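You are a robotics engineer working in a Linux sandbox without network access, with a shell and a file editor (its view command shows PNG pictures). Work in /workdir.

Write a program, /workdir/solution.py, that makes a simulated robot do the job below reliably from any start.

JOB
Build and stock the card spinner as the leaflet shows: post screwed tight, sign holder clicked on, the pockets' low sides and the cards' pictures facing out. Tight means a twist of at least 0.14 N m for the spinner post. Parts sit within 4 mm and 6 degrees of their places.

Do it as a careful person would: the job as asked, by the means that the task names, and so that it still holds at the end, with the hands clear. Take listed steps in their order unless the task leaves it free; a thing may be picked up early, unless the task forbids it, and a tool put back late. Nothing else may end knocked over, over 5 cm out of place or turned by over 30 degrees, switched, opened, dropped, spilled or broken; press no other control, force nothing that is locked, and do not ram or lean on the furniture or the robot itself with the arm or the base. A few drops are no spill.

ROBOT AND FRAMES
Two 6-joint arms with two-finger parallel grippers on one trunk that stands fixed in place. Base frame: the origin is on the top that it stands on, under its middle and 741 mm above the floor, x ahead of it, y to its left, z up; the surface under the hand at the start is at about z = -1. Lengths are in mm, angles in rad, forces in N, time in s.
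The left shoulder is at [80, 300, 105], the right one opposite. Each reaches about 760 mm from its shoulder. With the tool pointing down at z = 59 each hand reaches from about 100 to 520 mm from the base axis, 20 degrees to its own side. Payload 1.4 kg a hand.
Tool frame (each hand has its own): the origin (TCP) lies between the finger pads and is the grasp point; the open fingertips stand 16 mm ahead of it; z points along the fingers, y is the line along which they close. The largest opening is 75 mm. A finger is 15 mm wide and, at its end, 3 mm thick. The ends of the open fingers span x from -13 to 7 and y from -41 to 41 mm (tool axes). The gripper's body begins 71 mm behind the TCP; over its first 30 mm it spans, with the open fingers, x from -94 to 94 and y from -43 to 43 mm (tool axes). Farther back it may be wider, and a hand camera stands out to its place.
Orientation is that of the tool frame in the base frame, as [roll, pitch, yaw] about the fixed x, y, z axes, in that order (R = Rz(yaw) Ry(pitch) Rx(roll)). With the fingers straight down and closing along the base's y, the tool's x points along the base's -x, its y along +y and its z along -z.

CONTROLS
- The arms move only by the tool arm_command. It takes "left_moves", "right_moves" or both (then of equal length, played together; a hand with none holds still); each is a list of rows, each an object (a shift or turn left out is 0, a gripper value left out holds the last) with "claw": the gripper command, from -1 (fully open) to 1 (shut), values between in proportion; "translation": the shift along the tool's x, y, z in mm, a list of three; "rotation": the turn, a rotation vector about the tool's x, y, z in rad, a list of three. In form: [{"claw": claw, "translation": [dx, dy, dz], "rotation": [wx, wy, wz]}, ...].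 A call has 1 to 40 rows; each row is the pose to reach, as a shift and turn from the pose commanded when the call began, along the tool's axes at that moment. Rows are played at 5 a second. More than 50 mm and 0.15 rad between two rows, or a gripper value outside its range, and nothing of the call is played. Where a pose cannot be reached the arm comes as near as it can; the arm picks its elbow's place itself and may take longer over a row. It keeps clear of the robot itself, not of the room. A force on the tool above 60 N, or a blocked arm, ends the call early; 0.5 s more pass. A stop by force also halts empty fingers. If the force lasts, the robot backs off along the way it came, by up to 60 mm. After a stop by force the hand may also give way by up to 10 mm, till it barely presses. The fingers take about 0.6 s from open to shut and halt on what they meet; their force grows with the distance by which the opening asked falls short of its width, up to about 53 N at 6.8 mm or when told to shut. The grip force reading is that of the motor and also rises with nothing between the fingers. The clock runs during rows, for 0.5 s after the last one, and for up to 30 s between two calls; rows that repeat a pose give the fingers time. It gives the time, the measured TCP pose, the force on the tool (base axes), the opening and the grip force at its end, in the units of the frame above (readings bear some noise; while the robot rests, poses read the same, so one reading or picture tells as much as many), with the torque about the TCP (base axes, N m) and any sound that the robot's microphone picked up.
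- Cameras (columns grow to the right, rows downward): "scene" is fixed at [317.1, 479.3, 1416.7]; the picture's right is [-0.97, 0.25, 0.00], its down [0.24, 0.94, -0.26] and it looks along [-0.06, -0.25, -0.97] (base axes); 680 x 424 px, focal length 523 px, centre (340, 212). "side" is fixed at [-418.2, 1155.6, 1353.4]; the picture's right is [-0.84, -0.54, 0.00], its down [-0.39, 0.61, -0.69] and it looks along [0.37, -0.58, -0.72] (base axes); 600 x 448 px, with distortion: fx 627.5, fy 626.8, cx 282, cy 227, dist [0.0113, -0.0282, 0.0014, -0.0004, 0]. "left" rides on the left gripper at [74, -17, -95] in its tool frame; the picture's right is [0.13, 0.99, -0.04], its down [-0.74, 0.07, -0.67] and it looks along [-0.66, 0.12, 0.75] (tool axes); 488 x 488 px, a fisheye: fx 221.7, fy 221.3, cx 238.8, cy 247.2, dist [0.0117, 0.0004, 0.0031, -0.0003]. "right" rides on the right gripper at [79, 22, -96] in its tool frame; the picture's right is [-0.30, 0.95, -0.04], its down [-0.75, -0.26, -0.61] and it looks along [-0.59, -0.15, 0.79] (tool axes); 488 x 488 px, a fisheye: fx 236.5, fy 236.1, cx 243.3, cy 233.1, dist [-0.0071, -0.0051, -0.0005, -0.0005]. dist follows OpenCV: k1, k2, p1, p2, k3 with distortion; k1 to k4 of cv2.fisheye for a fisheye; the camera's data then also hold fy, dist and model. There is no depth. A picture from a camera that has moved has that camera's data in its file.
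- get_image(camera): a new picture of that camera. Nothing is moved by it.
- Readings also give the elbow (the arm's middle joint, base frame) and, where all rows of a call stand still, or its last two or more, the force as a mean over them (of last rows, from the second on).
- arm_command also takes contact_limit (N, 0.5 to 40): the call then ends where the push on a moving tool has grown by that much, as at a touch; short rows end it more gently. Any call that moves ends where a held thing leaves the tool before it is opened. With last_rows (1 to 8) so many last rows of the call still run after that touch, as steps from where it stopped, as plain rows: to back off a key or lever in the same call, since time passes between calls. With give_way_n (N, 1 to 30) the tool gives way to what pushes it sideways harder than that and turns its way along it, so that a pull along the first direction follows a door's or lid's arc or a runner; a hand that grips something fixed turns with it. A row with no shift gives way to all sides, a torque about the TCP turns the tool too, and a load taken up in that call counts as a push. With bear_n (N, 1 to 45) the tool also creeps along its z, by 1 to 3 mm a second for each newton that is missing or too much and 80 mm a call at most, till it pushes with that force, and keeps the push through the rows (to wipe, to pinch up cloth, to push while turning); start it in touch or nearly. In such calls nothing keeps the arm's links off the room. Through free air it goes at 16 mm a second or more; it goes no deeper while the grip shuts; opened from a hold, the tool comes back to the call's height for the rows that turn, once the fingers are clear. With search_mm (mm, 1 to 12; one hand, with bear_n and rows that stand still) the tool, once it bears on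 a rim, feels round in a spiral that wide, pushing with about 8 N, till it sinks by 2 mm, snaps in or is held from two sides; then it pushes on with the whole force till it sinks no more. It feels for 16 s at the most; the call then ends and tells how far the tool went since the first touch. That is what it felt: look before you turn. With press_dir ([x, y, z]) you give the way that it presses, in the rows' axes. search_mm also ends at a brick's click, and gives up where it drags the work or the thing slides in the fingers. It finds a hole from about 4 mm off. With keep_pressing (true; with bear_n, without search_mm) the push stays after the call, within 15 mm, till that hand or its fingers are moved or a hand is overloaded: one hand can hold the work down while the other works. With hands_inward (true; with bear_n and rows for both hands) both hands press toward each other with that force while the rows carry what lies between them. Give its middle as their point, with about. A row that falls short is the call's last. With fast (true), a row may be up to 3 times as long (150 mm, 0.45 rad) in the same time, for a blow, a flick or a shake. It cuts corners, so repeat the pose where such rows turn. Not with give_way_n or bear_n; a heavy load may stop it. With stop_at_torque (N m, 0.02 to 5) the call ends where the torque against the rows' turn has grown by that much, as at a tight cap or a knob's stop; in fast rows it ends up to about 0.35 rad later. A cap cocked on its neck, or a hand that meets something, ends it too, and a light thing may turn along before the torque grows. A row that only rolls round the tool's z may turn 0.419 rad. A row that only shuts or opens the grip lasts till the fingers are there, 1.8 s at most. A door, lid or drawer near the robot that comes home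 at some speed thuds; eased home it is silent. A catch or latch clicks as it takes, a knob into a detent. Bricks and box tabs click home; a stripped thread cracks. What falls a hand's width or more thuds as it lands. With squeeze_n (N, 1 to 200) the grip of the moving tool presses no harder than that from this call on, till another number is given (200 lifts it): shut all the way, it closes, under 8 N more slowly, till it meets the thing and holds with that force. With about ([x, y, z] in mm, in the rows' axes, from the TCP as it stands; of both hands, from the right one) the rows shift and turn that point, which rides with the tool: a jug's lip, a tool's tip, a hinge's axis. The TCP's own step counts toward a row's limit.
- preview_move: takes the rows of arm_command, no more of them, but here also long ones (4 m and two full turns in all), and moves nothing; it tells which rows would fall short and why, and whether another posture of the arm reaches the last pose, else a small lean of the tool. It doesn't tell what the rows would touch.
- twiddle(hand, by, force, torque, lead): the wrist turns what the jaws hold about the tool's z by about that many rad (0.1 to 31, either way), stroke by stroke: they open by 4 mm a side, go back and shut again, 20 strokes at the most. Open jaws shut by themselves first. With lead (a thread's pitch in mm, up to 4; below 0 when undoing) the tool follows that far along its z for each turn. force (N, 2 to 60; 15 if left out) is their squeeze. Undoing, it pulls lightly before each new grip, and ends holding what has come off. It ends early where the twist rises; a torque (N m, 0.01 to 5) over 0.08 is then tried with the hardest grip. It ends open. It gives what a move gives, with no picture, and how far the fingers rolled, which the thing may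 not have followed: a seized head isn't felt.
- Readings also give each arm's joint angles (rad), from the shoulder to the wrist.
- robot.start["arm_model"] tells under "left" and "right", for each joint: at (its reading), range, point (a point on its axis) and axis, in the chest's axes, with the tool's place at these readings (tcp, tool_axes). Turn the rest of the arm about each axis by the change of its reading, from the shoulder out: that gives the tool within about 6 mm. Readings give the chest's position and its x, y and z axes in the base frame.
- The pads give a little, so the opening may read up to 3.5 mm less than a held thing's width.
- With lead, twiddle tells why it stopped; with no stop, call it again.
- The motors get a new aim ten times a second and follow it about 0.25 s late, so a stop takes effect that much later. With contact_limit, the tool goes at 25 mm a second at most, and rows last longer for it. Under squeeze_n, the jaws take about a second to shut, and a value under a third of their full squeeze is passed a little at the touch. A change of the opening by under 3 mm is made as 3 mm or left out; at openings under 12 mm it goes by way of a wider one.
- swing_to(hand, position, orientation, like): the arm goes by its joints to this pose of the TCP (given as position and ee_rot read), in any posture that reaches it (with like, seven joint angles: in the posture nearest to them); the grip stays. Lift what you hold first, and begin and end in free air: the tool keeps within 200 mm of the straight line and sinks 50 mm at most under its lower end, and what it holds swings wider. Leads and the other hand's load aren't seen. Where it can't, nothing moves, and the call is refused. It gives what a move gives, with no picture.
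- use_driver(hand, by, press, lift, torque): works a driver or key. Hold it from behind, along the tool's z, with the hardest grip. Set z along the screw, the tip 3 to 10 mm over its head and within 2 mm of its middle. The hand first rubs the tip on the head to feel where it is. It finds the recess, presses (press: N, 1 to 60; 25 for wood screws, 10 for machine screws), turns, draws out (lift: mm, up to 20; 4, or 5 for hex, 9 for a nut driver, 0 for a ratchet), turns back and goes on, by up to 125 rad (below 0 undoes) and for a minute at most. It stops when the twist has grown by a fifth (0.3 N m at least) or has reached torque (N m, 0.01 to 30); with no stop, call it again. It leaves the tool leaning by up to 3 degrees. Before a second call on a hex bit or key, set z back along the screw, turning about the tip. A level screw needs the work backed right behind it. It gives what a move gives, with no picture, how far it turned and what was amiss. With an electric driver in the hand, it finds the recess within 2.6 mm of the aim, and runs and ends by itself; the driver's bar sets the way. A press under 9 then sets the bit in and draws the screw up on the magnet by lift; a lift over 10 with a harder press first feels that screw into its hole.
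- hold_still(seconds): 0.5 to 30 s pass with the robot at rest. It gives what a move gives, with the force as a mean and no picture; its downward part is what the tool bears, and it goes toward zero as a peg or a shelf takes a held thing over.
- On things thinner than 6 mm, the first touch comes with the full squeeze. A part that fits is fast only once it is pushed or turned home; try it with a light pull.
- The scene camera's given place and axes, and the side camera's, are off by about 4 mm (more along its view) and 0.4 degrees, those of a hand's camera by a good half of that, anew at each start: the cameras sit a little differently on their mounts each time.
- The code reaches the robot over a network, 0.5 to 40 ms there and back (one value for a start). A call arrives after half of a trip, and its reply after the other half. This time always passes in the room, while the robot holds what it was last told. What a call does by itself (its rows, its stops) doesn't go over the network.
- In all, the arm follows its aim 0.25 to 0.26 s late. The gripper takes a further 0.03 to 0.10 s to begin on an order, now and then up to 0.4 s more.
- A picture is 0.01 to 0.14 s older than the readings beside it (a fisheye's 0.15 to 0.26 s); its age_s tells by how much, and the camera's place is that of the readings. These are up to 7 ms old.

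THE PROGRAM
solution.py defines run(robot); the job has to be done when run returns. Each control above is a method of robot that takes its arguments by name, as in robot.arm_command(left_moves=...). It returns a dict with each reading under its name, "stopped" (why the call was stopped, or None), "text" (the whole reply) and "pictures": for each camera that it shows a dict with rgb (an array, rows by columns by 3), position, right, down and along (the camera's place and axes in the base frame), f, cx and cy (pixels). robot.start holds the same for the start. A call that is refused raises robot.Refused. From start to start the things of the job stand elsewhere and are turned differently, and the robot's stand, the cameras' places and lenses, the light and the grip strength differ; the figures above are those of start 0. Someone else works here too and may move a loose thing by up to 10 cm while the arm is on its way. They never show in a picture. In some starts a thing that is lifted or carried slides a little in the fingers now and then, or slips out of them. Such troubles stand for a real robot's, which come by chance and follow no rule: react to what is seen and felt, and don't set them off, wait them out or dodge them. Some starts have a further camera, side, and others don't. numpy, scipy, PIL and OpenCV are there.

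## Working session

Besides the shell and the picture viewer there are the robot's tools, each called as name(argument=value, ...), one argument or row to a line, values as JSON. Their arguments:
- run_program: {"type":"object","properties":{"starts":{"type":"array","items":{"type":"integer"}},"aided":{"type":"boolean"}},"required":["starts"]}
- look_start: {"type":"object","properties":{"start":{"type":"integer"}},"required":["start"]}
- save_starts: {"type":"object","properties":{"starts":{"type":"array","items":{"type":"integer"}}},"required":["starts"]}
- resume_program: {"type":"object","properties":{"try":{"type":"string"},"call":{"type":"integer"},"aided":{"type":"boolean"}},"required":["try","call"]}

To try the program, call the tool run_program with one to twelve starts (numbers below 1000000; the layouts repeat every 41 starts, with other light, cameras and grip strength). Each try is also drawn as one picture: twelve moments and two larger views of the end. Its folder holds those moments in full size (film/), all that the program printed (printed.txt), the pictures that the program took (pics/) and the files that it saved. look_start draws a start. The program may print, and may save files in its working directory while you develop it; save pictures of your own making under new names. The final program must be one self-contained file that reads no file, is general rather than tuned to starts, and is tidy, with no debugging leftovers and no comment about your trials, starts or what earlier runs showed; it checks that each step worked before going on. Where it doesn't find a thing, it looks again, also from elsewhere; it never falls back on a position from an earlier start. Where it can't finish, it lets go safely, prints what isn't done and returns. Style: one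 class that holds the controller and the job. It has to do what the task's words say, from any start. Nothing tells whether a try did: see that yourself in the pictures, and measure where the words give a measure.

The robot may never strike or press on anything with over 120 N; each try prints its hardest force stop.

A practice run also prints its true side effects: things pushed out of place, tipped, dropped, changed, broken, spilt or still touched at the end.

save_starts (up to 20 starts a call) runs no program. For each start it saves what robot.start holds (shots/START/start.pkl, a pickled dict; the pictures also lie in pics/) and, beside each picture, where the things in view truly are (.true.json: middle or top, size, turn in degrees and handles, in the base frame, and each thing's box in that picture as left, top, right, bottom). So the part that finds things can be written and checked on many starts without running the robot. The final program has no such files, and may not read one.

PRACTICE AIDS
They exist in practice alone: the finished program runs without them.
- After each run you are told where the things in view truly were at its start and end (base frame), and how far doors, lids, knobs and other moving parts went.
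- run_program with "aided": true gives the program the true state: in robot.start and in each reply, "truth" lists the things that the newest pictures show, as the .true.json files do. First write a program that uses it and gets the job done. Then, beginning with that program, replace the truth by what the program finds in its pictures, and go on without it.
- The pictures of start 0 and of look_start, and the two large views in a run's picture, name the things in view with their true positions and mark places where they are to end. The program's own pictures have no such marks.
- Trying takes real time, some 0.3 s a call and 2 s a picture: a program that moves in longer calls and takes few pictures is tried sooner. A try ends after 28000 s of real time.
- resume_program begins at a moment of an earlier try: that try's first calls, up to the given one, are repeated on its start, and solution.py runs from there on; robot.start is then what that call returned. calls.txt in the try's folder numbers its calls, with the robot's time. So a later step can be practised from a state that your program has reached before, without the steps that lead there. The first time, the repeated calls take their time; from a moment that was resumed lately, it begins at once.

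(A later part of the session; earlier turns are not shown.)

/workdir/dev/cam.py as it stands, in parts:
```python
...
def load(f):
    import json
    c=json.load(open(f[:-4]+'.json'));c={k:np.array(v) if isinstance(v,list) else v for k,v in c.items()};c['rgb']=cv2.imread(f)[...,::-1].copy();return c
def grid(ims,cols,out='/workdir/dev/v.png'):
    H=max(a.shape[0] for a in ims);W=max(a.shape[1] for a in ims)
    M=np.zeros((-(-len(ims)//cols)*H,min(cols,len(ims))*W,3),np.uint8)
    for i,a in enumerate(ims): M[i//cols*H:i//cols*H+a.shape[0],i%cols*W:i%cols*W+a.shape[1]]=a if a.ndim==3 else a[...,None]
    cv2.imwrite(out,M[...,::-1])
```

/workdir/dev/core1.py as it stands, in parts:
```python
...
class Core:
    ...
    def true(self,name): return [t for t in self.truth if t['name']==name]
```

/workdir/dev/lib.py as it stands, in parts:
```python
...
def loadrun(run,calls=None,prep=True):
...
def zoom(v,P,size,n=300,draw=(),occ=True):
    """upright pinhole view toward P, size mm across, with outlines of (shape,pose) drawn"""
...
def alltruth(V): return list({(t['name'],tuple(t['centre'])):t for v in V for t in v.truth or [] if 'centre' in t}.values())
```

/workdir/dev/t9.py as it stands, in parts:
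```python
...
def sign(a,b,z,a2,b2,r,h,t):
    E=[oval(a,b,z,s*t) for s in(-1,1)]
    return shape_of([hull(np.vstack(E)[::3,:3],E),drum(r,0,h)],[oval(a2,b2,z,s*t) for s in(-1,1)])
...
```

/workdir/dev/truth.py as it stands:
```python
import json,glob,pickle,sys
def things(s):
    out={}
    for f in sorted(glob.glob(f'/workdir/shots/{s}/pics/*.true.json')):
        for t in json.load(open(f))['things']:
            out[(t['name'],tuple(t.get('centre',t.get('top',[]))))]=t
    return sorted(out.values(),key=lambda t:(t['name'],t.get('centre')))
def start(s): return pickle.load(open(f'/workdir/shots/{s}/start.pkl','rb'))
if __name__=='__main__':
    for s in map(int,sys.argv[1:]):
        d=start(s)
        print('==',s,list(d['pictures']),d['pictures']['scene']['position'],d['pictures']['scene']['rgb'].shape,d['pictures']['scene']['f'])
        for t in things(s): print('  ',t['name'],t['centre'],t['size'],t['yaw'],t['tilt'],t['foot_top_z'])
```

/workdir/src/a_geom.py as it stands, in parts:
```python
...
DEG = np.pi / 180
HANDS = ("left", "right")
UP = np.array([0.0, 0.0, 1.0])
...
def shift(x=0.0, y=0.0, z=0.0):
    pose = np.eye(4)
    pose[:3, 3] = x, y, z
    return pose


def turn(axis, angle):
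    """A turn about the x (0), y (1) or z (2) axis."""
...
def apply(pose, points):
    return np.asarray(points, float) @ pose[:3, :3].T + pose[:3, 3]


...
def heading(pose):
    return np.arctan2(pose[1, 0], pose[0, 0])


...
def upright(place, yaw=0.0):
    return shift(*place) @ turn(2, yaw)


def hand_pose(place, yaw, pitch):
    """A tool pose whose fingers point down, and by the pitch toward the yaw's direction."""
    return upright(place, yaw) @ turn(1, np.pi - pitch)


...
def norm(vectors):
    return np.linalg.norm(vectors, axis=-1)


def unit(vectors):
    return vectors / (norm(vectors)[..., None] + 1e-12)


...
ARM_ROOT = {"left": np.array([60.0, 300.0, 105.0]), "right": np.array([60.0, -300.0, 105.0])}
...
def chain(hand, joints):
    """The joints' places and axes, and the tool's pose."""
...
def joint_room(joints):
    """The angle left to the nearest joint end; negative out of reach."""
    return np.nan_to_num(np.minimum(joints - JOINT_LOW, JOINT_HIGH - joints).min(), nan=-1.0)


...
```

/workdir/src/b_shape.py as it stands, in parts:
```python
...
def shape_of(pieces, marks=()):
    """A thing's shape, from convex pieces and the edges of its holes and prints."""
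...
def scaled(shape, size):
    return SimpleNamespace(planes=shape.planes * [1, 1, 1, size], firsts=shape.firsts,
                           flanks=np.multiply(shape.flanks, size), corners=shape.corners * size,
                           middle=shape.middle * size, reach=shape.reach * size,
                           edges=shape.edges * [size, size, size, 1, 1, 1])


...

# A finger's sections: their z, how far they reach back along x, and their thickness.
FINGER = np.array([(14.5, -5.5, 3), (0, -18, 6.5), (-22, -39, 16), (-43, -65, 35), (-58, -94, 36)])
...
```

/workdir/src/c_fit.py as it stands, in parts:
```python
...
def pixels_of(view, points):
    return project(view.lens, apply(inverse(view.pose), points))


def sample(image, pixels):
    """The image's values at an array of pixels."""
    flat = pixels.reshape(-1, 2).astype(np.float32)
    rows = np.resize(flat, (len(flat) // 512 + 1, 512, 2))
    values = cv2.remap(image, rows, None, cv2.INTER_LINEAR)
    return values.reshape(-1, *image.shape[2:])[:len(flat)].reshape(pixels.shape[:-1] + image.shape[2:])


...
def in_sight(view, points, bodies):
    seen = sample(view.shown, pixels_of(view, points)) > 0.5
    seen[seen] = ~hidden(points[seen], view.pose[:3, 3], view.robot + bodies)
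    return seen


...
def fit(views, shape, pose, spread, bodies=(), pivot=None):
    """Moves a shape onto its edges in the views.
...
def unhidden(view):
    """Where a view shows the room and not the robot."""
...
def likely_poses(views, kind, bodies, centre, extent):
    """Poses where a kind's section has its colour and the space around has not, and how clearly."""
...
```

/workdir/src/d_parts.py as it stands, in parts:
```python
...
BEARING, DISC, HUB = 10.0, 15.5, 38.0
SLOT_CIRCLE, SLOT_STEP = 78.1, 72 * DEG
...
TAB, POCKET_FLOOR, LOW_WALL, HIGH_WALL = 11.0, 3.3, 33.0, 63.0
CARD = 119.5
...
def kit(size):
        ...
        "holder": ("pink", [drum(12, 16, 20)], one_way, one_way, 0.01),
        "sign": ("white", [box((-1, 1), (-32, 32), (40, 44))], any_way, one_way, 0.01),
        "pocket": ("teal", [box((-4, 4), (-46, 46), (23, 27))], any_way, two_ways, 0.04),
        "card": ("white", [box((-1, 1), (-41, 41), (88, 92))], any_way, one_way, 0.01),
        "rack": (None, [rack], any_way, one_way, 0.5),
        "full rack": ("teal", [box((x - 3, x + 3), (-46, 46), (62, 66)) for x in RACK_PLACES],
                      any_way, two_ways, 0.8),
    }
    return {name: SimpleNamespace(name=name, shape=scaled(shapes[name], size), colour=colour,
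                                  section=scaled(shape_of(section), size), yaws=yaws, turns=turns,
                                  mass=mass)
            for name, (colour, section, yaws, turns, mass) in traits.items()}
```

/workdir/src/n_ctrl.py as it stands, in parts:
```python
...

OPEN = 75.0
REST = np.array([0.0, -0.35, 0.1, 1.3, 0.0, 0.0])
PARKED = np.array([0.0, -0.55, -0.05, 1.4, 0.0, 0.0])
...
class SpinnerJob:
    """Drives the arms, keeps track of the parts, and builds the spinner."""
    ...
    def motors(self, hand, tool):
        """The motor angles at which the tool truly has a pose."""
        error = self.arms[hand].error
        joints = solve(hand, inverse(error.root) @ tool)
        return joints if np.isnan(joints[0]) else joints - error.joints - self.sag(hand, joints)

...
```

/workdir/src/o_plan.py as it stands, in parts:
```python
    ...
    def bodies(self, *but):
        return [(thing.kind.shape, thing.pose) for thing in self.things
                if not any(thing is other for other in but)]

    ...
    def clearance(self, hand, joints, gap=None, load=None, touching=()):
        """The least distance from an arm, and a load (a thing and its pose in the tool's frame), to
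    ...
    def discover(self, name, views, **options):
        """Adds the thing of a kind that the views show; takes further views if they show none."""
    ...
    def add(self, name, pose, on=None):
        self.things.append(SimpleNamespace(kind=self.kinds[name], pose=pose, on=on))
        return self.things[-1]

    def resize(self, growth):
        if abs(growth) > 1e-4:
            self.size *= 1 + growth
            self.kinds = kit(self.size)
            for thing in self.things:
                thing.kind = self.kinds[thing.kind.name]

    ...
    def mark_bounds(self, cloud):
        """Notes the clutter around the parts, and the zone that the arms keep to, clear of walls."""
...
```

run_program(
  starts=[0,17,4],
  aided=true,
)

```text
start 0: the program ran to its end; ended at 138 s after 76 calls; force stops 0; side effects: none; picture: runs/011_start0/film.png
truly, at the start (base frame, mm): thrust bearing middle [223.0, 329.0, 13.0], turned -27.0 degrees; spinner turntable middle [300.0, 475.0, 27.0], turned 118.0 degrees; oval sign middle [396.0, 327.0, 40.0], turned 86.0 degrees; card pocket middle [241.0, -55.0, 42.0], turned 90.0 degrees; sleeved greeting middle [245.0, -168.0, 75.0], turned -90.0 degrees; card pocket middle [287.0, -55.0, 42.0], turned 90.0 degrees; sleeved greeting middle [291.0, -168.0, 75.0], turned -90.0 degrees; card pocket middle [334.0, -55.0, 42.0], turned 90.0 degrees; sleeved greeting middle [338.0, -168.0, 75.0], turned -90.0 degrees; card pocket middle [380.0, -55.0, 42.0], turned 89.0 degrees; sleeved greeting middle [384.0, -168.0, 75.0], turned -90.0 degrees; card pocket middle [427.0, -55.0, 42.0], turned 90.0 degrees; sleeved greeting middle [431.0, -168.0, 75.0], turned -90.0 degrees; spinner post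 middle [331.0, 315.0, 66.0], turned 41.0 degrees; sign holder middle [279.0, 331.0, 22.0], turned 70.0 degrees; spinner foot middle [379.0, 178.0, 42.0], turned -99.0 degrees
truly, at the end (base frame, mm): thrust bearing middle [223.0, 329.0, 13.0], turned -27.0 degrees; spinner turntable middle [300.0, 475.0, 27.0], turned 118.0 degrees; oval sign middle [396.0, 327.0, 40.0], turned 86.0 degrees; card pocket middle [241.0, -55.0, 42.0], turned 90.0 degrees; sleeved greeting middle [245.0, -168.0, 75.0], turned -90.0 degrees; card pocket middle [287.0, -55.0, 42.0], turned 90.0 degrees; sleeved greeting middle [291.0, -168.0, 75.0], turned -90.0 degrees; card pocket middle [334.0, -55.0, 42.0], turned 90.0 degrees; sleeved greeting middle [338.0, -168.0, 75.0], turned -90.0 degrees; card pocket middle [380.0, -55.0, 42.0], turned 89.0 degrees; sleeved greeting middle [384.0, -168.0, 75.0], turned -90.0 degrees; card pocket middle [427.0, -55.0, 42.0], turned 90.0 degrees; sleeved greeting middle [431.0, -168.0, 75.0], turned -90.0 degrees; spinner post middle [331.0, 315.0, 66.0], turned 41.0 degrees; sign holder middle [279.0, 331.0, 22.0], turned 70.0 degrees; tea towel middle [317.0, -440.0, 20.0], its own corners [[330.0, -567.0, 0.0], [369.0, -425.0, 1.0], [284.0, -351.0, 0.0], [228.0, -516.0, 0.0]], 22% lying open

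start 17: the program ran to its end; ended at 100 s after 60 calls; force stops 0; side effects: none; picture: runs/011_start17/film.png
truly, at the start (base frame, mm): thrust bearing middle [183.0, -129.0, 5.0], turned -138.0 degrees; spinner turntable middle [301.0, -19.0, 19.0], turned 25.0 degrees; oval sign middle [349.0, -192.0, 32.0], turned -70.0 degrees; card pocket middle [100.0, -471.0, 34.0], turned 71.0 degrees; sleeved greeting middle [68.0, -577.0, 66.0], turned -109.0 degrees; card pocket middle [143.0, -486.0, 34.0], turned 71.0 degrees; sleeved greeting middle [111.0, -591.0, 66.0], turned -109.0 degrees; card pocket middle [187.0, -500.0, 34.0], turned 71.0 degrees; sleeved greeting middle [154.0, -606.0, 66.0], turned -109.0 degrees; card pocket middle [230.0, -515.0, 34.0], turned 71.0 degrees; sleeved greeting middle [197.0, -620.0, 66.0], turned -109.0 degrees; card pocket middle [273.0, -529.0, 34.0], turned 71.0 degrees; sleeved greeting middle [241.0, -635.0, 66.0], turned -109.0 degrees; spinner post middle [301.0, -166.0, 58.0], turned 60.0 degrees; sign holder middle [235.0, -145.0, 15.0], turned 50.0 degrees; yellow t-shirt middle [353.0, 296.0, 20.0], its own corners (two of the hem, then the upper outer ends) [[385.0, 338.0, -7.0], [364.0, 275.0, -8.0], [353.0, 208.0, -7.0], [333.0, 368.0, -7.0]], the middle of its top edge [326.0, 246.0, 14.0], 20% lying open
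truly, at the end (base frame, mm): thrust bearing middle [183.0, -129.0, 5.0], turned -138.0 degrees; spinner turntable middle [301.0, -19.0, 19.0], turned 25.0 degrees; oval sign middle [349.0, -192.0, 32.0], turned -70.0 degrees; card pocket middle [100.0, -471.0, 34.0], turned 71.0 degrees; sleeved greeting middle [68.0, -577.0, 66.0], turned -109.0 degrees; card pocket middle [143.0, -486.0, 34.0], turned 71.0 degrees; sleeved greeting middle [111.0, -591.0, 66.0], turned -109.0 degrees; card pocket middle [187.0, -500.0, 34.0], turned 71.0 degrees; sleeved greeting middle [154.0, -606.0, 66.0], turned -109.0 degrees; card pocket middle [230.0, -515.0, 34.0], turned 71.0 degrees; sleeved greeting middle [197.0, -620.0, 66.0], turned -109.0 degrees; card pocket middle [273.0, -529.0, 34.0], turned 71.0 degrees; sleeved greeting middle [241.0, -635.0, 66.0], turned -109.0 degrees; spinner post middle [301.0, -166.0, 58.0], turned 60.0 degrees; sign holder middle [235.0, -145.0, 15.0], turned 50.0 degrees; spinner foot middle [254.0, -330.0, 34.0], turned -77.0 degrees

start 4: the program ran to its end; ended at 150 s after 78 calls; force stops 0; side effects: none; picture: runs/011_start4/film.png
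truly, at the start (base frame, mm): thrust bearing middle [276.0, 191.0, 12.0], turned 67.0 degrees; spinner turntable middle [367.0, 303.0, 25.0], turned -16.0 degrees; oval sign middle [440.0, 176.0, 36.0], turned 16.0 degrees; card pocket middle [237.0, -174.0, 38.0], turned 87.0 degrees; sleeved greeting middle [234.0, -273.0, 67.0], turned -93.0 degrees; card pocket middle [277.0, -176.0, 38.0], turned 87.0 degrees; sleeved greeting middle [275.0, -275.0, 67.0], turned -93.0 degrees; card pocket middle [318.0, -179.0, 38.0], turned 87.0 degrees; sleeved greeting middle [315.0, -278.0, 67.0], turned -93.0 degrees; card pocket middle [359.0, -181.0, 38.0], turned 87.0 degrees; sleeved greeting middle [356.0, -280.0, 67.0], turned -93.0 degrees; card pocket middle [399.0, -183.0, 38.0], turned 87.0 degrees; sleeved greeting middle [396.0, -282.0, 67.0], turned -93.0 degrees; spinner post middle [375.0, 193.0, 59.0], turned -59.0 degrees; sign holder middle [324.0, 183.0, 21.0], turned 145.0 degrees; turntable board middle [362.0, 271.0, 10.0], turned -99.0 degrees
truly, at the end (base frame, mm): thrust bearing middle [276.0, 191.0, 12.0], turned 67.0 degrees; spinner turntable middle [367.0, 303.0, 25.0], turned -16.0 degrees; oval sign middle [440.0, 176.0, 36.0], turned 16.0 degrees; card pocket middle [237.0, -174.0, 38.0], turned 87.0 degrees; sleeved greeting middle [234.0, -273.0, 67.0], turned -93.0 degrees; card pocket middle [277.0, -176.0, 38.0], turned 87.0 degrees; sleeved greeting middle [275.0, -275.0, 67.0], turned -93.0 degrees; card pocket middle [318.0, -179.0, 38.0], turned 87.0 degrees; sleeved greeting middle [315.0, -278.0, 67.0], turned -93.0 degrees; card pocket middle [359.0, -181.0, 38.0], turned 87.0 degrees; sleeved greeting middle [356.0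, -280.0, 67.0], turned -93.0 degrees; card pocket middle [399.0, -183.0, 38.0], turned 87.0 degrees; sleeved greeting middle [396.0, -282.0, 67.0], turned -93.0 degrees; spinner post middle [375.0, 193.0, 59.0], turned -59.0 degrees; sign holder middle [324.0, 183.0, 21.0], turned 145.0 degrees; pocket rack middle [315.0, -227.0, 13.0], turned -93.0 degrees
```

```bash
cd /workdir && for s in 0 17 4; do echo == $s; grep -v 'overlook\|^fit\|^seek' runs/011_start$s/trace.txt | cut -c1-130 | grep -v 'world \(card\|pocket\)'; done
```

```text
== 0
left [-0.22 -0.34 -0.73 -3.   -0.25 -1.49] [-13.43  -0.18  -3.48] [-0.11 -1.83 -2.04] 8908
right [ 0.58 -0.13 -0.74 -2.28 -2.99 -4.24] [-14.44   0.18  -1.84] [ 2.72  0.6  -2.43] 8908
route left 1 [-0.09 -0.51  0.54  0.98  0.16  0.27]
  47 l follow<travel 5 [287.6 314.9 168.9] lag [-0.3 -0.2  0.2] F [0 1 1] Tz 0.04 gap 75.0 0.1 t 74.2
route left 1 [-0.46  0.07 -0.    1.41  0.73 -1.19]
  49 l follow<travel 11 [355.4 235.1 184.7] lag [ 0.4  1.4 -0.9] F [0 1 0] Tz -0.02 gap 75.0 0.1 t 77.3
route left 2 [ 0.35  0.43 -0.21  1.49 -0.59  1.62]
  51 l follow<travel 25 [410.2 370.7 113.7] lag [ 0.6  0.4 -0.1] F [-2 -1 -1] Tz 0.0 gap 75.0 0.0 t 83.5
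route left 1 [-0.05 -0.02  0.18  1.02 -0.39  0.33]
  53 l follow<travel 9 [369.6 232.2 156.5] lag [-1.7 -0.6 -0.9] F [0 1 0] Tz -0.04 gap 75.0 0.1 t 86.0
route left 1 [-0.66  0.45 -0.3   1.45  0.54 -1.17]
  55 l follow<travel 13 [373.8 106.4 123.8] lag [-0.5  0.8 -0.6] F [-1  3 -2] Tz -0.01 gap 75.0 0.1 t 89.4
route left 1 [-0.23  0.2  -0.08  1.3  -0.61  1.98]
  57 l follow<travel 25 [409.9 152.2 164.6] lag [ 0.8  0.3 -3.1] F [1 0 0] Tz 0.01 gap 75.0 0.0 t 95.3
route left 1 [-1.16  0.45 -0.38  1.16  0.65 -1.53]
  59 l follow<travel 25 [ 292.6 -109.7  168.2] lag [0.1 0.  0.8] F [-1  3 -1] Tz -0.03 gap 75.0 0.1 t 101.2
route left 2 [-0.77  0.34 -0.14  0.84 -0.44  1.1 ]
  61 l follow<travel 27 [363.5 -56.6 148.4] lag [2.2 1.4 1.9] F [-4  3 -2] Tz -0.02 gap 75.0 0.0 t 107.6
route left 1 [ 0.   -0.55 -0.05  1.4   0.    0.  ]
  63 l follow<travel 17 [244.  296.3 322.9] lag [ 2.7 -0.4  0.9] F [1 0 0] Tz 0.03 gap 75.0 0.1 t 111.6
route right 1 [ 1.06  0.54 -0.38  0.65 -0.06  1.21]
  64 r follow<travel 17 [304.4 204.  160.1] lag [ 1.1 -4.2 -2.1] F [-2 -3 -1] Tz 0.05 gap 75.0 0.1 t 115.7
route right 1 [ 0.84  0.77 -0.86  1.05  0.43  0.08]
  66 r follow<travel 10 [359.4 152.1 165.5] lag [-0.7  0.8  0.7] F [-1 -1 -1] Tz -0.01 gap 75.0 0.0 t 118.4
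route right 1 [ 0.85  0.56 -0.46  0.82  0.51 -1.44]
  68 r follow<travel 14 [391.4 147.5 168.7] lag [ 1.6 -0.5 -5.1] F [-3 -2 -1] Tz -0.02 gap 75.0 0.1 t 122.0
route right 1 [ 0.86  0.32 -0.21  1.49 -0.61  0.91]
  70 r follow<travel 24 [316.3 -94.7 158.3] lag [ 1.7  2.4 -1.2] F [0 0 0] Tz 0.06 gap 75.0 0.0 t 127.6
route right 1 [ 0.26  0.21 -0.2   1.42  0.57 -1.51]
  72 r follow<travel 20 [ 384.4 -158.8  181.1] lag [-0.1 -0.1 -3. ] F [-2  0 -2] Tz -0.03 gap 75.0 0.1 t 132.6
route right 1 [ 0.78 -0.69  0.66  0.73 -0.2  -0.33]
  74 r follow<travel 12 [ 263.8 -160.8  202.8] lag [-0.3  0.1 -0.3] F [3 0 2] Tz 0.07 gap 75.0 0.1 t 135.8
route right 1 [ 0.   -0.55 -0.05  1.4   0.    0.  ]
  76 r follow<travel 10 [ 239.4 -311.6  321.9] lag [ 0.9 -2.1  0.4] F [0 1 1] Tz -0.02 gap 75.0 0.1 t 138.4
left [-0.27 -0.05 -0.64 -3.02 -0.29 -1.48] [-13.66  -0.61  -1.29] [ 0.08 -1.83 -2.39] 21615
right [ 0.53 -0.19 -0.61 -2.12 -2.71 -4.23] [-12.85   0.61  -1.83] [ 3.11  0.73 -2.83] 21615
  world turntable [301.  472.5   2.8] 28 err [ 1.  -2.5 -5.3] yaw -0 tilt 0.0/0
  world foot [378.  173.3  -4.9] 0 err [-1.  -4.7 -4.1] tilt 0.0/0
  world rack [331.5 -59.4  -6.8] 0 
  world post [330.6 310.8   3.9] 0 err [-0.4 -4.2 -3.9] tilt 0.0/0
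  world holder [278.5 328.    5. ] 0 err [-0.5 -3.  -2.3] tilt 0.0/0
  world bearing [222.2 327.    3.3] 0 err [-0.8 -2.  -4.6] tilt 0.0/0
  world sign [395.3 322.    4.6] -4 err [-0.7 -5.  -3.6] yaw -0 tilt 0.0/0
size 1.01 floor -4.92 cloud 8652
STATE survey 76
== 17
left [ 0.76 -0.22 -1.11  0.85 -2.3   0.89] [ 0.21  0.96 -6.85] [-3.81  2.64 -0.19] 8249
right [-0.4   0.18 -0.93  2.93  2.07  4.77] [ 7.67 -0.96 -4.15] [-5.29  1.43  3.31] 8249
route left 1 [-1.13  0.45 -0.39  1.2   0.35 -0.94]
  47 l follow<travel 14 [266.1 -75.8 143.7] lag [0.4 3.  1. ] F [ 2 -2  2] Tz -0.09 gap 75.0 0.0 t 74.8
route left 1 [-0.86  0.1   0.36  0.12 -0.59  1.31]
  49 l follow<travel 22 [ 329.2 -103.1  165.5] lag [-0.4  0.8 -3.9] F [-2  1 -2] Tz 0.05 gap 75.0 0.1 t 80.0
route left 1 [-1.09  0.27  0.05  0.5  -0.27 -0.38]
  51 l follow<travel 15 [ 226.5 -140.7  140.7] lag [0.4 0.5 0.8] F [-1  1  0] Tz -0.01 gap 75.0 0.1 t 83.8
route left 1 [-1.13  0.3  -0.44  0.8  -0.6  -0.32]
  53 l follow<travel 6 [ 165.6 -162.3  287.5] lag [ 1.8  0.8 -0.4] F [ 2 -4  3] Tz 0.02 gap 75.0 0.0 t 85.7
route left 1 [ 0.   -0.55 -0.05  1.4   0.    0.  ]
  55 l follow<travel 16 [243.8 296.8 311.5] lag [ 1.7 -0.2  0.8] F [ 0 -2  2] Tz 0.08 gap 75.0 0.1 t 89.5
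route right 1 [ 1.22 -0.27  0.47  1.29 -0.7   1.03]
  56 r follow<travel 8 [ 201.7 -145.5  138.5] lag [0.7 1.1 1. ] F [0 2 2] Tz 0.0 gap 75.0 0.0 t 91.9
route right 1 [ 1.23 -0.34  0.15  1.42 -0.57 -0.08]
  58 r follow<travel 10 [ 210.2 -158.2  233.1] lag [ 1.1  0.6 -1.1] F [-1  1 -1] Tz -0.03 gap 75.0 0.0 t 95.1
route right 1 [ 0.   -0.55 -0.05  1.4   0.    0.  ]
  60 r follow<travel 12 [ 243.4 -292.3  304.7] lag [-0.1 -0.2 -2.3] F [0 1 1] Tz -0.06 gap 75.0 0.0 t 99.9
left [ 0.71 -0.28 -0.48  0.13 -2.27  0.77] [-1.11  1.55 -4.42] [-3.68  2.9  -0.1 ] 14454
right [-0.25  0.03 -0.59  2.54  1.96  4.76] [ 8.12 -1.55 -3.36] [-5.85  1.38  2.84] 14454
  world turntable [298.6 -16.7   1. ] 8 err [-2.4  2.3  0.1] yaw 1 tilt 0.0/0
  world foot [ 253.4 -324.8   -4.3] 0 err [-0.6  5.2  2.7] tilt 0.0/0
  world rack [ 184.1 -496.1   -7.4] 162 
  world post [ 298.  -161.7    3.9] 0 err [-3.   4.3  1.7] tilt 0.0/0
  world holder [ 233.6 -141.7    3.5] 0 err [-1.4  3.3  2.6] tilt 0.0/0
  world bearing [ 181.7 -125.5    3.1] 0 err [-1.3  3.5  2.9] tilt 0.0/0
  world sign [ 347.6 -188.2   -0.1] 20 err [-1.4  3.8 -1.7] yaw 0 tilt 0.0/0
size 0.97 floor -4.32 cloud 4251
STATE survey 60
== 4
left [ 0.1   0.06 -0.59 -0.64 -0.06  0.12] [-5.46  0.14 -1.54] [ 1.17  0.89 -5.21] 7736
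right [-0.15 -0.06 -0.49  0.94  1.1  -0.94] [ 2.6  -0.14 -2.66] [ 3.55  1.62 -6.16] 7736
route left 1 [-0.56 -0.2   0.32  0.96  0.41 -0.17]
  47 l follow<travel 6 [333.9 195.7 171.8] lag [ 0.3 -0.2  2.3] F [0 0 1] Tz 0.0 gap 75.0 0.2 t 75.2
route left 1 [-0.13  0.26 -0.23  1.35 -0.55  1.47]
  49 l follow<travel 15 [425. 202. 176.] lag [-0.2 -0.4  0.4] F [-2  0  0] Tz 0.03 gap 75.0 0.0 t 79.0
route left 1 [-0.43  0.33 -0.28  1.5   0.58 -1.72]
  51 l follow<travel 26 [412.1 196.8 162.9] lag [-0.   1.3  0.8] F [-2  1 -1] Tz 0.0 gap 75.0 0.1 t 85.0
route left 1 [-0.87  0.45 -0.41  1.45  0.47 -1.19]
  53 l follow<travel 9 [336.7  32.6 152. ] lag [0.5 3.5 3.9] F [ 1 -1  1] Tz -0.02 gap 75.0 0.1 t 87.5
route left 1 [-0.52  0.23 -0.13  1.07 -0.63  1.35]
  55 l follow<travel 22 [382.4  36.3 172.7] lag [-0.7 -1.1 -2.7] F [ 1 -1  1] Tz 0.03 gap 75.0 0.0 t 92.8
route left 1 [-0.94  0.5  -0.27  0.65 -0.12 -0.77]
  57 l follow<travel 16 [ 329.2 -152.9  138.7] lag [-0.2  0.5  2.5] F [ 1 -2  1] Tz -0.04 gap 75.0 0.1 t 96.8
route left 1 [-0.68  0.78 -0.81  1.44 -0.85  1.85]
  59 l follow<travel 21 [377.7 -91.9 144.7] lag [-2.4 -1.2  0.8] F [ 4 -2  2] Tz 0.0 gap 75.0 0.1 t 101.8
route left 1 [ 0.   -0.55 -0.05  1.4   0.    0.  ]
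  61 l follow<travel 23 [243.1 298.8 315.2] lag [ 0.5 -1.2 -0.8] F [-1  2  1] Tz -0.13 gap 75.0 0.1 t 107.0
route right 1 [ 0.96  0.56 -0.51  1.2  -0.18  1.41]
  62 r follow<travel 14 [324.4  94.1 135.8] lag [-0.5 -1.8  1.8] F [-2 -3 -2] Tz 0.08 gap 75.0 0.0 t 110.5
route right 1 [ 0.81  0.8  -0.97  1.3   0.8  -1.98]
  64 r follow<travel 28 [373.3 160.7 192.9] lag [-1.1 -0.2  1.8] F [-5 -4 -3] Tz -0.01 gap 75.0 0.0 t 117.2
route right 1 [ 0.84  0.18 -0.02  0.83 -0.31  0.93]
  66 r follow<travel 26 [360.    4.6 159.1] lag [ 0.6 -0.9 -1.9] F [2 2 1] Tz 0.0 gap 75.0 0.1 t 123.2
route right 1 [ 0.52 -0.13  0.44  0.35  0.5  -1.2 ]
  68 r follow<travel 19 [399.4 -54.8 182.1] lag [ 0.3  1.  -1.8] F [0 0 1] Tz -0.04 gap 75.0 0.1 t 127.8
route right 1 [ 1.    0.2   0.09  0.96 -0.19 -0.45]
  70 r follow<travel 10 [297.8 -27.  113.1] lag [-0.4 -0.2  0.1] F [ 0 -1 -1] Tz 0.03 gap 75.0 0.0 t 130.6
route right 1 [-0.16 -0.62  0.58  0.93  0.2  -0.1 ]
  72 r follow<travel 14 [ 285.  -303.3  171.4] lag [ 0.2 -0.5 -0.6] F [1 0 0] Tz 0.0 gap 75.0 0.1 t 134.2
route right 1 [ 0.65  0.03  0.11  1.44  0.01 -1.92]
  74 r follow<travel 23 [ 317.1 -156.8  150. ] lag [0.3 0.  0.4] F [-2 -3 -2] Tz -0.02 gap 75.0 0.1 t 139.7
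route right 1 [ 0.7  -0.04  0.17  1.37 -0.55  1.98]
  76 r follow<travel 32 [ 315.7 -151.8  155.8] lag [-0.6  0.2 -0.3] F [2 2 1] Tz 0.06 gap 75.0 0.1 t 147.0
route right 1 [ 0.   -0.55 -0.05  1.4   0.    0.  ]
  78 r follow<travel 14 [ 245.7 -297.9  310. ] lag [ 1.1 -0.2 -0.9] F [0 2 0] Tz -0.06 gap 75.0 0.0 t 150.4
left [ 0.08  0.08 -0.05 -0.87 -0.11  0.08] [-4.74  0.5   0.96] [ 1.02  0.65 -5.77] 18044
right [-0.11  0.22 -0.2   0.79  1.38 -1.  ] [ 3.31 -0.5  -0.24] [ 3.29  1.49 -6.73] 18044
  world turntable [363.1 303.6   6.3] 38 err [-3.9  0.6 -2.3] yaw 0 tilt 0.0/0
  world foot [393.6  -6.4  -1.6] 0 err [-3.4  0.6 -1.7] tilt 0.0/0
  world rack [ 315.1 -178.    -1.2] -3 
  world post [372.1 194.6   6.2] 0 err [-2.9  1.6 -2.6] tilt 0.0/0
  world holder [320.4 184.8   7. ] 0 err [-3.6  1.8 -1.3] tilt 0.0/0
  world bearing [272.3 192.5   7.2] 0 err [-3.7  1.5 -0.5] tilt 0.0/0
  world sign [437.4 177.2   5.1] -74 err [-2.6  1.2 -3.5] yaw 0 tilt 0.0/0
size 0.87 floor -1.61 cloud 5891
STATE survey 78
```

```bash
cd /workdir/dev && grep '^seek\|full rack' ../runs/011_start17/trace.txt; cat > t1.py <<'E'
from lib import *
for run in ('011_start17','009_start17','009_start15','009_start36'):
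    d=loadrun(run,calls=(0,46))
    job=d['job'];V=d['views']
    T=alltruth(V)
    p=[t for t in T if t['name']=='card pocket']; 
    from truth import things
    T=things(int(run.split('start')[1]));p=[t for t in T if t['name']=='card pocket'];c=[t for t in T if t['name']=='sleeved greeting']
    job.turntable=job.discover('turntable',V,growth=0.04);job.foot=job.discover('foot',V);job.floor=job.foot.pose[2,3]
    kind=job.kinds['full rack']
    print(run,len(p),np.mean([t['centre'] for t in p],0),c[0]['yaw']+90 if c else None)
    for pose,r in likely_poses(V,kind,job.bodies(),np.r_[300,0,job.floor+4],(330,820))[:2]:
        for a in (0,np.pi):
            f=fit(V,kind.shape,pose@turn(2,a),[3,3,5,0,0,.08,0],job.bodies())
            print('  ',round(r,2),f.pose[:3,3],round(heading(f.pose)/DEG),round(f.share,2),f.count)
    if run=='011_start17':
        P=np.r_[np.mean([t['centre'] for t in p],0)[:2],40]
        W=sorted(V,key=lambda v:-sample(unhidden(v),pixels_of(v,P+np.random.default_rng(0).normal(size=(200,3))*50)).mean())[:6]
        grid([zoom(v,P,500,300) for v in W],3)
E
rm -f v.png; python3 t1.py | grep -v ^seek
```

```text
seek turntable (array([297.68, -16.62,   0.99]), 7, 0.47) 0.44
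seek foot (array([ 251.18, -325.23,   -5.3 ]), 0, 0.39) 0.35
seek full rack (array([ 182.59, -493.73,   -8.05]), 161, 0.34) 0.22
seek post (array([ 297.5 , -161.48,    1.5 ]), 0, 0.45) 0.36
fit 3 full rack 14 share [0.32] 2753 d [-2.2  1.8  0.7 -0.   0.   0.6] 
seek holder (array([ 233.57, -141.71,    3.53]), 0, 0.36) 0.29
seek bearing (array([ 181.69, -125.49,    3.1 ]), 0, 0.41) 0.33
seek sign (array([ 347.61, -188.18,   -0.13]), 20, 0.35) 0.23
011_start17 5 [ 186.6 -500.2   34. ] -19.0
   0.41 [ 184.48 -494.71   -6.36] -18 0.39 4878
   0.41 [ 184.43 -494.35   -9.72] 162 0.33 3320
   0.34 [ 227.32 -508.27   -6.1 ] -18 0.31 5503
   0.34 [ 229.28 -499.95  -10.84] 161 0.24 3803
009_start17 5 [ 186.6 -500.2   34. ] -19.0
   0.38 [ 183.94 -493.32   -7.81] -18 0.36 4963
   0.38 [ 183.98 -492.25   -6.25] 161 0.32 3256
   0.3 [ 226.92 -506.15   -6.4 ] -19 0.28 5588
   0.3 [ 229.97 -495.31   -7.72] 160 0.23 3815
009_start15 5 [ 164.2 -528.8   29. ] -13.0
   0.38 [ 159.32 -534.81  -11.02] -13 0.46 4684
   0.38 [ 163.04 -520.93  -10.01] 168 0.31 3300
   0.29 [ 203.16 -530.54   -9.33] -13 0.27 5699
   0.29 [ 204.55 -523.9    -8.12] 166 0.27 3906
009_start36 5 [247.  170.8  33. ] 13.0
   0.54 [243.95 171.25 -11.44] 14 0.41 6838
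   0.54 [244.1  171.21 -12.73] -166 0.38 7888
   0.46 [286.97 181.71  -9.55] 14 0.34 7476
   0.46 [287.03 181.58 -10.24] -166 0.32 8762
```

View /workdir/dev/v.png

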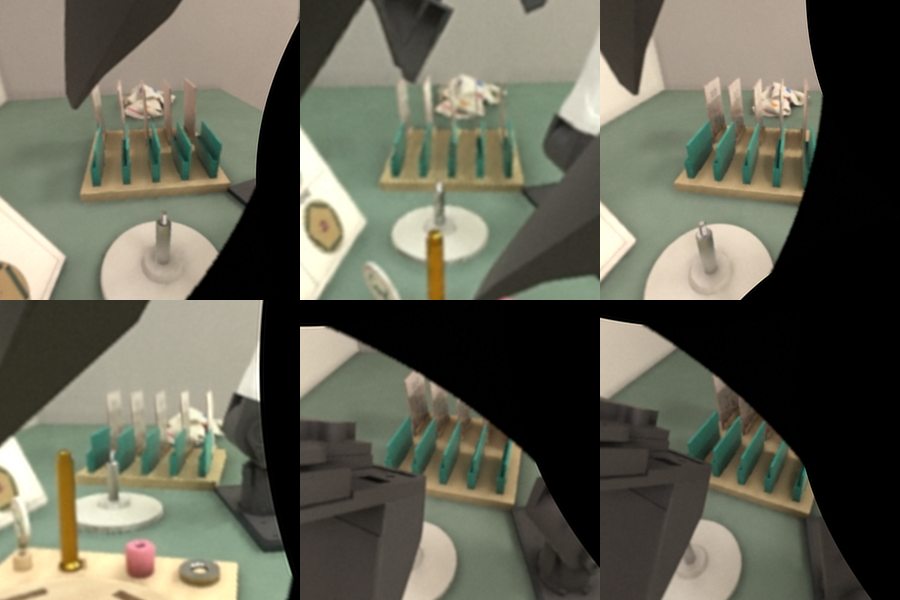

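```bash
cd /workdir/dev && cat > t1.py <<'E'
from lib import *
from truth import things
R=[]
for s in range(60):
    T=things(s);p=[t for t in T if t['name']=='card pocket'];c=[t for t in T if t['name']=='sleeved greeting'];f=[t for t in T if t['name']=='spinner foot']
    if len(p)==5 and len(c)==5 and f:
        a=np.mean([t['centre'] for t in p],0)[:2];b=np.mean([t['centre'] for t in c],0)[:2];y=unit(a-b);x=np.array([y[1],-y[0]]);F=np.array(f[0]['centre'][:2])-a
        R.append((F@x,F@y))
R=np.array(R);print(len(R),R.min(0),R.max(0))
ims=[]
for run in ('011_start0','011_start17','011_start4'):
    d=loadrun(run,calls=(46,100));job=d['job'];vars(job).update(pickle.load(open(f'/workdir/runs/{run}/state_survey.pkl','rb')))
    for P,size in ((job.sign.pose[:3,3]+20*UP,100),(job.cards[0].pose[:3,3]+10*UP,170)):
        W=sorted([v for v in d['views'] if in_sight(v,P[None]+[0,0,.0],[]).all()],key=lambda v:norm(v.pose[:3,3]-P))[:2]
        ims+=[zoom(v,P,size,250) for v in W]
grid(ims,4)
E
rm -f v.png; python3 t1.py
```

```text
11 [ 30.02 157.6 ] [ 92.69 253.04]
```

View /workdir/dev/v.png

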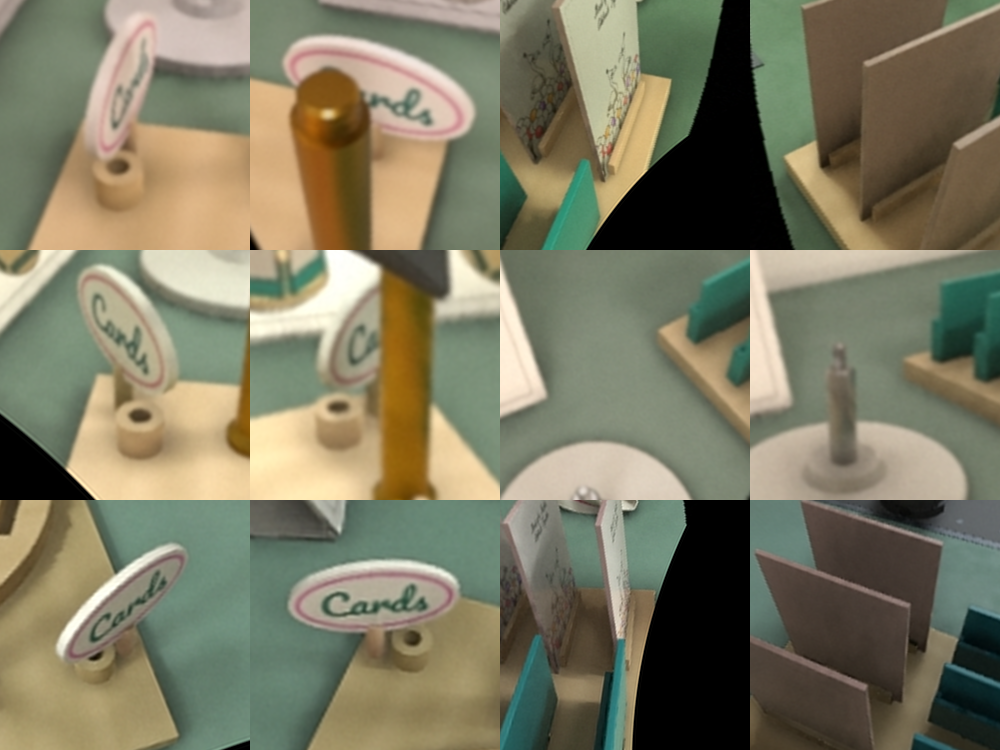

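```bash
cd /workdir && python3 - <<'E'
s=open('src/d_parts.py').read()
old=s[s.index("    return {name: SimpleNamespace(name=name"):]
new='''    kinds = {name: SimpleNamespace(name=name, shape=scaled(shapes[name], size), colour=colour,
                                   section=scaled(shape_of(section), size), yaws=yaws, turns=turns,
                                   mass=mass)
             for name, (colour, section, yaws, turns, mass) in traits.items()}
    # Where the pads may go, how thick the part is there, the turns that leave it alike for the
    # fingers, their squeeze (N), and how far it rises till it is free.
    all_ways = np.arange(0, 360, 15) * DEG
    holds = {
        "bearing": ([(0, 0, 11 / size)], 38.2, all_ways, 40, 20),
        "turntable": ([(0, 0, 29)], 37.2, all_ways, 200, 25),
        "post": ([(0, 0, 70), (0, 0, 88)], 15.0, all_ways, 200, 30),
        "holder": ([(0, 0, 19)], 26.6, all_ways, 200, 25),
        "sign": ([(0, 0, 46)], 3.4, two_ways, 30, 25),
        "pocket": ([(-4.7, y, 49) for y in (0, -18, 18)], 3.2, one_way, 40, 25),
        "card": ([(0, y, CARD - 24) for y in (0, -18, 18)], 3.0, one_way, 25, 25),
    }
    for name, (pads, thickness, alike, squeeze, rise) in holds.items():
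        grips = [hand_pose(size * np.array(pad), yaw * DEG, pitch * DEG) @ shift(z=-PAD) for pad in pads
                 for yaw in ((90, -90) if alike is one_way else (90,)) for pitch in range(-40, 65, 8)]
        vars(kinds[name]).update(grips=grips, thickness=size * thickness, alike=alike, squeeze=squeeze,
                                 opening=size * thickness + 17, rise=rise)
    return kinds
'''
s=s.replace(old,new)
open('src/d_parts.py','w').write(s)
s=open('src/b_shape.py').read()
s=s.replace("# A finger's sections","PAD = 8.0    # how far the middle of the pads lies ahead of the tool's origin\n# A finger's sections")
open('src/b_shape.py','w').write(s)
E
cat > src/p_hand.py <<'E'

    # ------------------------------------------------------------------------ planning a move

    def awkwardness(self, hand, thing, pose, grip, rise, touching):
        """How awkward it is to grip a thing at a pose, to lift it there and to draw back from it."""
        tool = pose @ grip
        postures = []
        for each in (shift(z=rise) @ tool, tool, tool @ shift(z=-BACK_OFF)):
            postures.append(self.motors(hand, each))
            if joint_room(postures[-1]) < 0.03:
                return np.inf
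        gap = min(self.clearance(hand, joints, thing.kind.opening, touching=touching) for joints in postures)
        room = min(map(joint_room, postures))
        stretch = norm(chain(hand, postures[0])[0][3] - ARM_ROOT[hand])
        return np.inf if gap < 2 else (max(0, 1 - gap / 20) ** 2 * 3 + max(0, 1 - room / 0.2) ** 2
                                       + max(0, stretch - 400) / 100 + 0.3 * abs(postures[1][4]) ** 2)

    def plan(self, thing, goals, rise, touching, hands=HANDS):
        """The least awkward hand, grip and goal for taking a thing to one of its goal poses."""
        kind, best = thing.kind, SimpleNamespace(cost=np.inf)
        for hand, grip in itertools.product(hands, sorted(kind.grips, key=lambda grip: grip[2, 2])):
            cost = 2.5 * (1 + grip[2, 2]) + abs(apply(grip, PAD * UP)[1]) / 40
            if cost >= best.cost:
                continue
            starts = [thing.pose @ turn(2, angle) for angle in kind.alike]
            taking = [self.awkwardness(hand, thing, pose, grip, kind.rise, [thing]) for pose in starts]
            if cost + min(taking) >= best.cost:
                continue
            setting = [self.awkwardness(hand, thing, pose, grip, rise, [thing, *touching]) for pose in goals]
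            if cost + min(taking) + min(setting) < best.cost:
                best = SimpleNamespace(cost=cost + min(taking) + min(setting), hand=hand, grip=grip,
                                       start=starts[np.argmin(taking)], goal=int(np.argmin(setting)))
        return best
E
sed -i 's/^OPEN = 75.0/OPEN, BACK_OFF = 75.0, 40.0/' src/n_ctrl.py
cd dev && cat > world.py <<'E'
from lib import *
from truth import things,start
NAMES={'spinner foot':'foot','thrust bearing':'bearing','spinner turntable':'turntable','spinner post':'post','sign holder':'holder','oval sign':'sign','card pocket':'pocket','sleeved greeting':'card'}
def trueworld(s):
    job=SpinnerJob(SimpleNamespace(start=start(s)));T=things(s)
    if s+41<60:
        T2=things(s+41);dz=np.median([a['centre'][2]-b['centre'][2] for a in T for b in T2 if a['name']==b['name'] and a['name'] in NAMES])
        for t in T2:
            if t['name'] in NAMES and not any(u['name']==t['name'] and (norm(np.subtract(u['centre'],t['centre'])[:2])<25 or t['name'] not in('card pocket','sleeved greeting')) for u in T): t['centre'][2]+=dz;T.append(t)
    c=[t for t in T if t['name']=='sleeved greeting'];tt=[t for t in T if t['name']=='spinner turntable']
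    size=max(c[0]['size'])/120.5*1.01 if c else max(tt[0]['size'])/201
    job.resize(size/job.size-1);job.pockets=[];job.cards=[]
    for t in T:
        n=NAMES.get(t['name'])
        if not n: continue
        k=job.kinds[n];pose=upright(t['centre'],(t['yaw']-90)*DEG)@shift(*-k.shape.middle);th=job.add(n,pose)
        if n in('pocket','card'): getattr(job,n+'s').append(th)
        else: setattr(job,n,th)
    for h in HANDS: job.arms[h].aim=job.arms[h].joints=PARKED
    if not hasattr(job,'foot') or not job.cards: return None
    job.floor=job.foot.pose[2,3];job.rack=SimpleNamespace(pose=job.cards[0].pose@turn(2,np.pi));job.mark_bounds(np.array([[3000,0,100.]]))
    return job
E
cat > t2.py <<'E'
from world import *
def show(p):
    if not np.isfinite(p.cost): return '   ----   '
    g=p.grip;pitch=np.arctan2(-g[2,0],-g[2,2])/DEG
    return '%s%3d %3.1f  '%(p.hand[0],round(pitch),p.cost)
for s in range(int(sys.argv[1]),41,2):
    job=trueworld(s)
    if not job: print(s,'no');continue
    z=job.size;F=upright(job.foot.pose[:3,3]);out='%2d %s '%(s,F[:2,3].astype(int));al=np.arange(0,360,15)*DEG
    def step(n,h,rise,touch):
        global out
        if not hasattr(job,n): setattr(job,n,job.add(n,F@shift(z=z*h)));out+='    ?     ';return
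        th=getattr(job,n);G=[F@shift(z=z*h)@turn(2,a) for a in al];p=job.plan(th,G,z*rise+7,touch);out+=show(p);th.pose=G[0]
    t=time.time()
    step('bearing',20,65,[job.foot]);step('turntable',30,55,[job.foot,job.bearing]);step('post',72,13,[job.foot,job.turntable])
    out+='| '
    S=[job.turntable.pose@turn(2,i*SLOT_STEP)@shift(z*SLOT_CIRCLE,0,z*DISC) for i in range(5)]
    for L,dz,rise,n in((job.pockets,0,TAB,'pocket'),(job.cards,3.3,LOW_WALL,'card')):
        free=[p@shift(z=dz) for p in S]
        for th in L[::-1]:
            p=job.plan(th,free,z*rise+7,[]);out+=show(p);th.pose=free.pop(getattr(p,'goal',0))
        for f in free: job.add(n,f)
        out+='| '
    step('holder',179.5,8,[job.post]);step('sign',194,15,[job.holder])
    print(out,round(time.time()-t),flush=True)
E
export OMP_NUM_THREADS=1 OPENBLAS_NUM_THREADS=1; python3 t2.py 0 > /tmp/a & python3 t2.py 1 > /tmp/b; wait; cat /tmp/a /tmp/b | sort -n | tr -s ' '
```

```text
 0 [379 178] l-24 1.7 l -8 0.1 l 32 0.4 | l 32 3.4 l 32 3.2 l 32 3.7 ---- ---- | l 48 4.5 l 48 4.9 ---- ---- ---- | l 32 0.7 l 32 2.3 4
1 no
2 no
 3 [372 209] l-24 1.6 l -8 0.0 l 24 0.2 | l 40 3.2 l 40 2.8 l 40 3.9 ---- ---- | l 40 4.4 l 40 4.3 ---- ---- ---- | l 32 0.5 l 48 1.3 4
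4 no
5 no
6 no
 7 [381 148] l-24 1.1 l-16 0.2 l 32 0.4 | l 24 5.2 l 16 4.8 l 24 3.8 ---- ---- | l 40 3.5 l 32 4.3 ---- ---- r 56 4.6 | l 32 0.7 l 48 1.1 4
8 no
9 no
10 no
11 [387 182] l-16 2.1 l -8 0.1 l 32 0.4 | l 32 4.5 l 32 3.6 l 16 3.9 l 32 3.0 l 48 3.4 | l 48 4.3 l 40 4.7 ---- ---- ---- | l 32 0.7 ---- 4
12 no
13 no
14 no
15 no
16 no
17 no
18 no
19 no
20 no
21 [389 184] l 32 0.7 l -8 0.2 l 32 0.4 | l 16 4.2 l 16 3.8 l 16 4.8 ---- ---- | l 32 3.1 l 24 3.4 ---- ---- ---- | l 32 0.6 l 32 1.6 3
22 no
23 no
24 no
25 no
26 no
27 no
28 no
29 no
30 [353 177] l 0 0.5 l-16 0.1 l 24 0.2 | l 40 3.2 l 40 3.2 l 40 3.3 ---- ---- | l 40 4.0 l 32 3.5 ---- ---- ---- | l 32 0.5 ---- 4
31 no
32 no
33 [355 232] l -8 0.6 l 0 0.0 l 16 0.1 | ---- l 40 3.0 l 40 3.2 ---- ---- | l 24 2.3 l 24 2.3 ---- ---- ---- | l 16 1.0 l 24 1.2 3
34 no
35 no
36 no
37 no
38 no
39 no
40 no
```

```bash
cd /workdir/dev && cat > t3.py <<'E'
from world import *
from collections import Counter
for s in range(41):
    T=things(s)+(things(s+41) if s<19 else [])
    n=Counter(NAMES.get(t['name'],'rack' if t['name']=='pocket rack' else 'board' if 'board' in t['name'] else '') for t in things(s))
    print(s,'p%d c%d'%(n['pocket'],n['card']),'rack' if n['rack'] else '',[k for k in ('foot','bearing','turntable','post','holder','sign') if not any(NAMES.get(t['name'])==k for t in T)],end=';  ')
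E
python3 t3.py; python3 -c "
import json;d=json.load(open('/workdir/shots/1/pics/000_scene.true.json'));print({k:v for k,v in d.items() if k!='things'},len(d['things']))"
```

```text
0 p5 c5  [];  1 p5 c5  ['foot'];  2 p5 c5  ['foot'];  3 p5 c5  [];  4 p5 c5  ['foot'];  5 p5 c5  ['foot'];  6 p5 c5  ['foot'];  7 p5 c5  [];  8 p5 c5  ['foot'];  9 p5 c5  ['foot'];  10 p5 c5  ['foot'];  11 p5 c5  [];  12 p5 c5  ['foot'];  13 p5 c5  ['foot'];  14 p5 c5  ['foot'];  15 p5 c5  ['foot'];  16 p5 c5  ['foot'];  17 p5 c5  ['foot'];  18 p5 c5  ['foot'];  19 p5 c5  ['foot'];  20 p5 c5  ['foot'];  21 p5 c5  [];  22 p5 c5  ['foot'];  23 p5 c5  ['foot'];  24 p5 c5  ['foot'];  25 p5 c5  ['foot'];  26 p5 c5 rack ['foot'];  27 p5 c5 rack ['foot'];  28 p5 c5  ['foot'];  29 p5 c5  ['foot'];  30 p5 c5  [];  31 p5 c5  ['foot'];  32 p5 c5  ['foot'];  33 p5 c5  [];  34 p5 c5  ['foot'];  35 p5 c5  ['foot'];  36 p5 c5  ['foot'];  37 p5 c5  ['foot'];  38 p5 c5  ['foot'];  39 p5 c5  ['foot'];  40 p5 c5  ['foot'];  {'time_s': 0.0} 16
```

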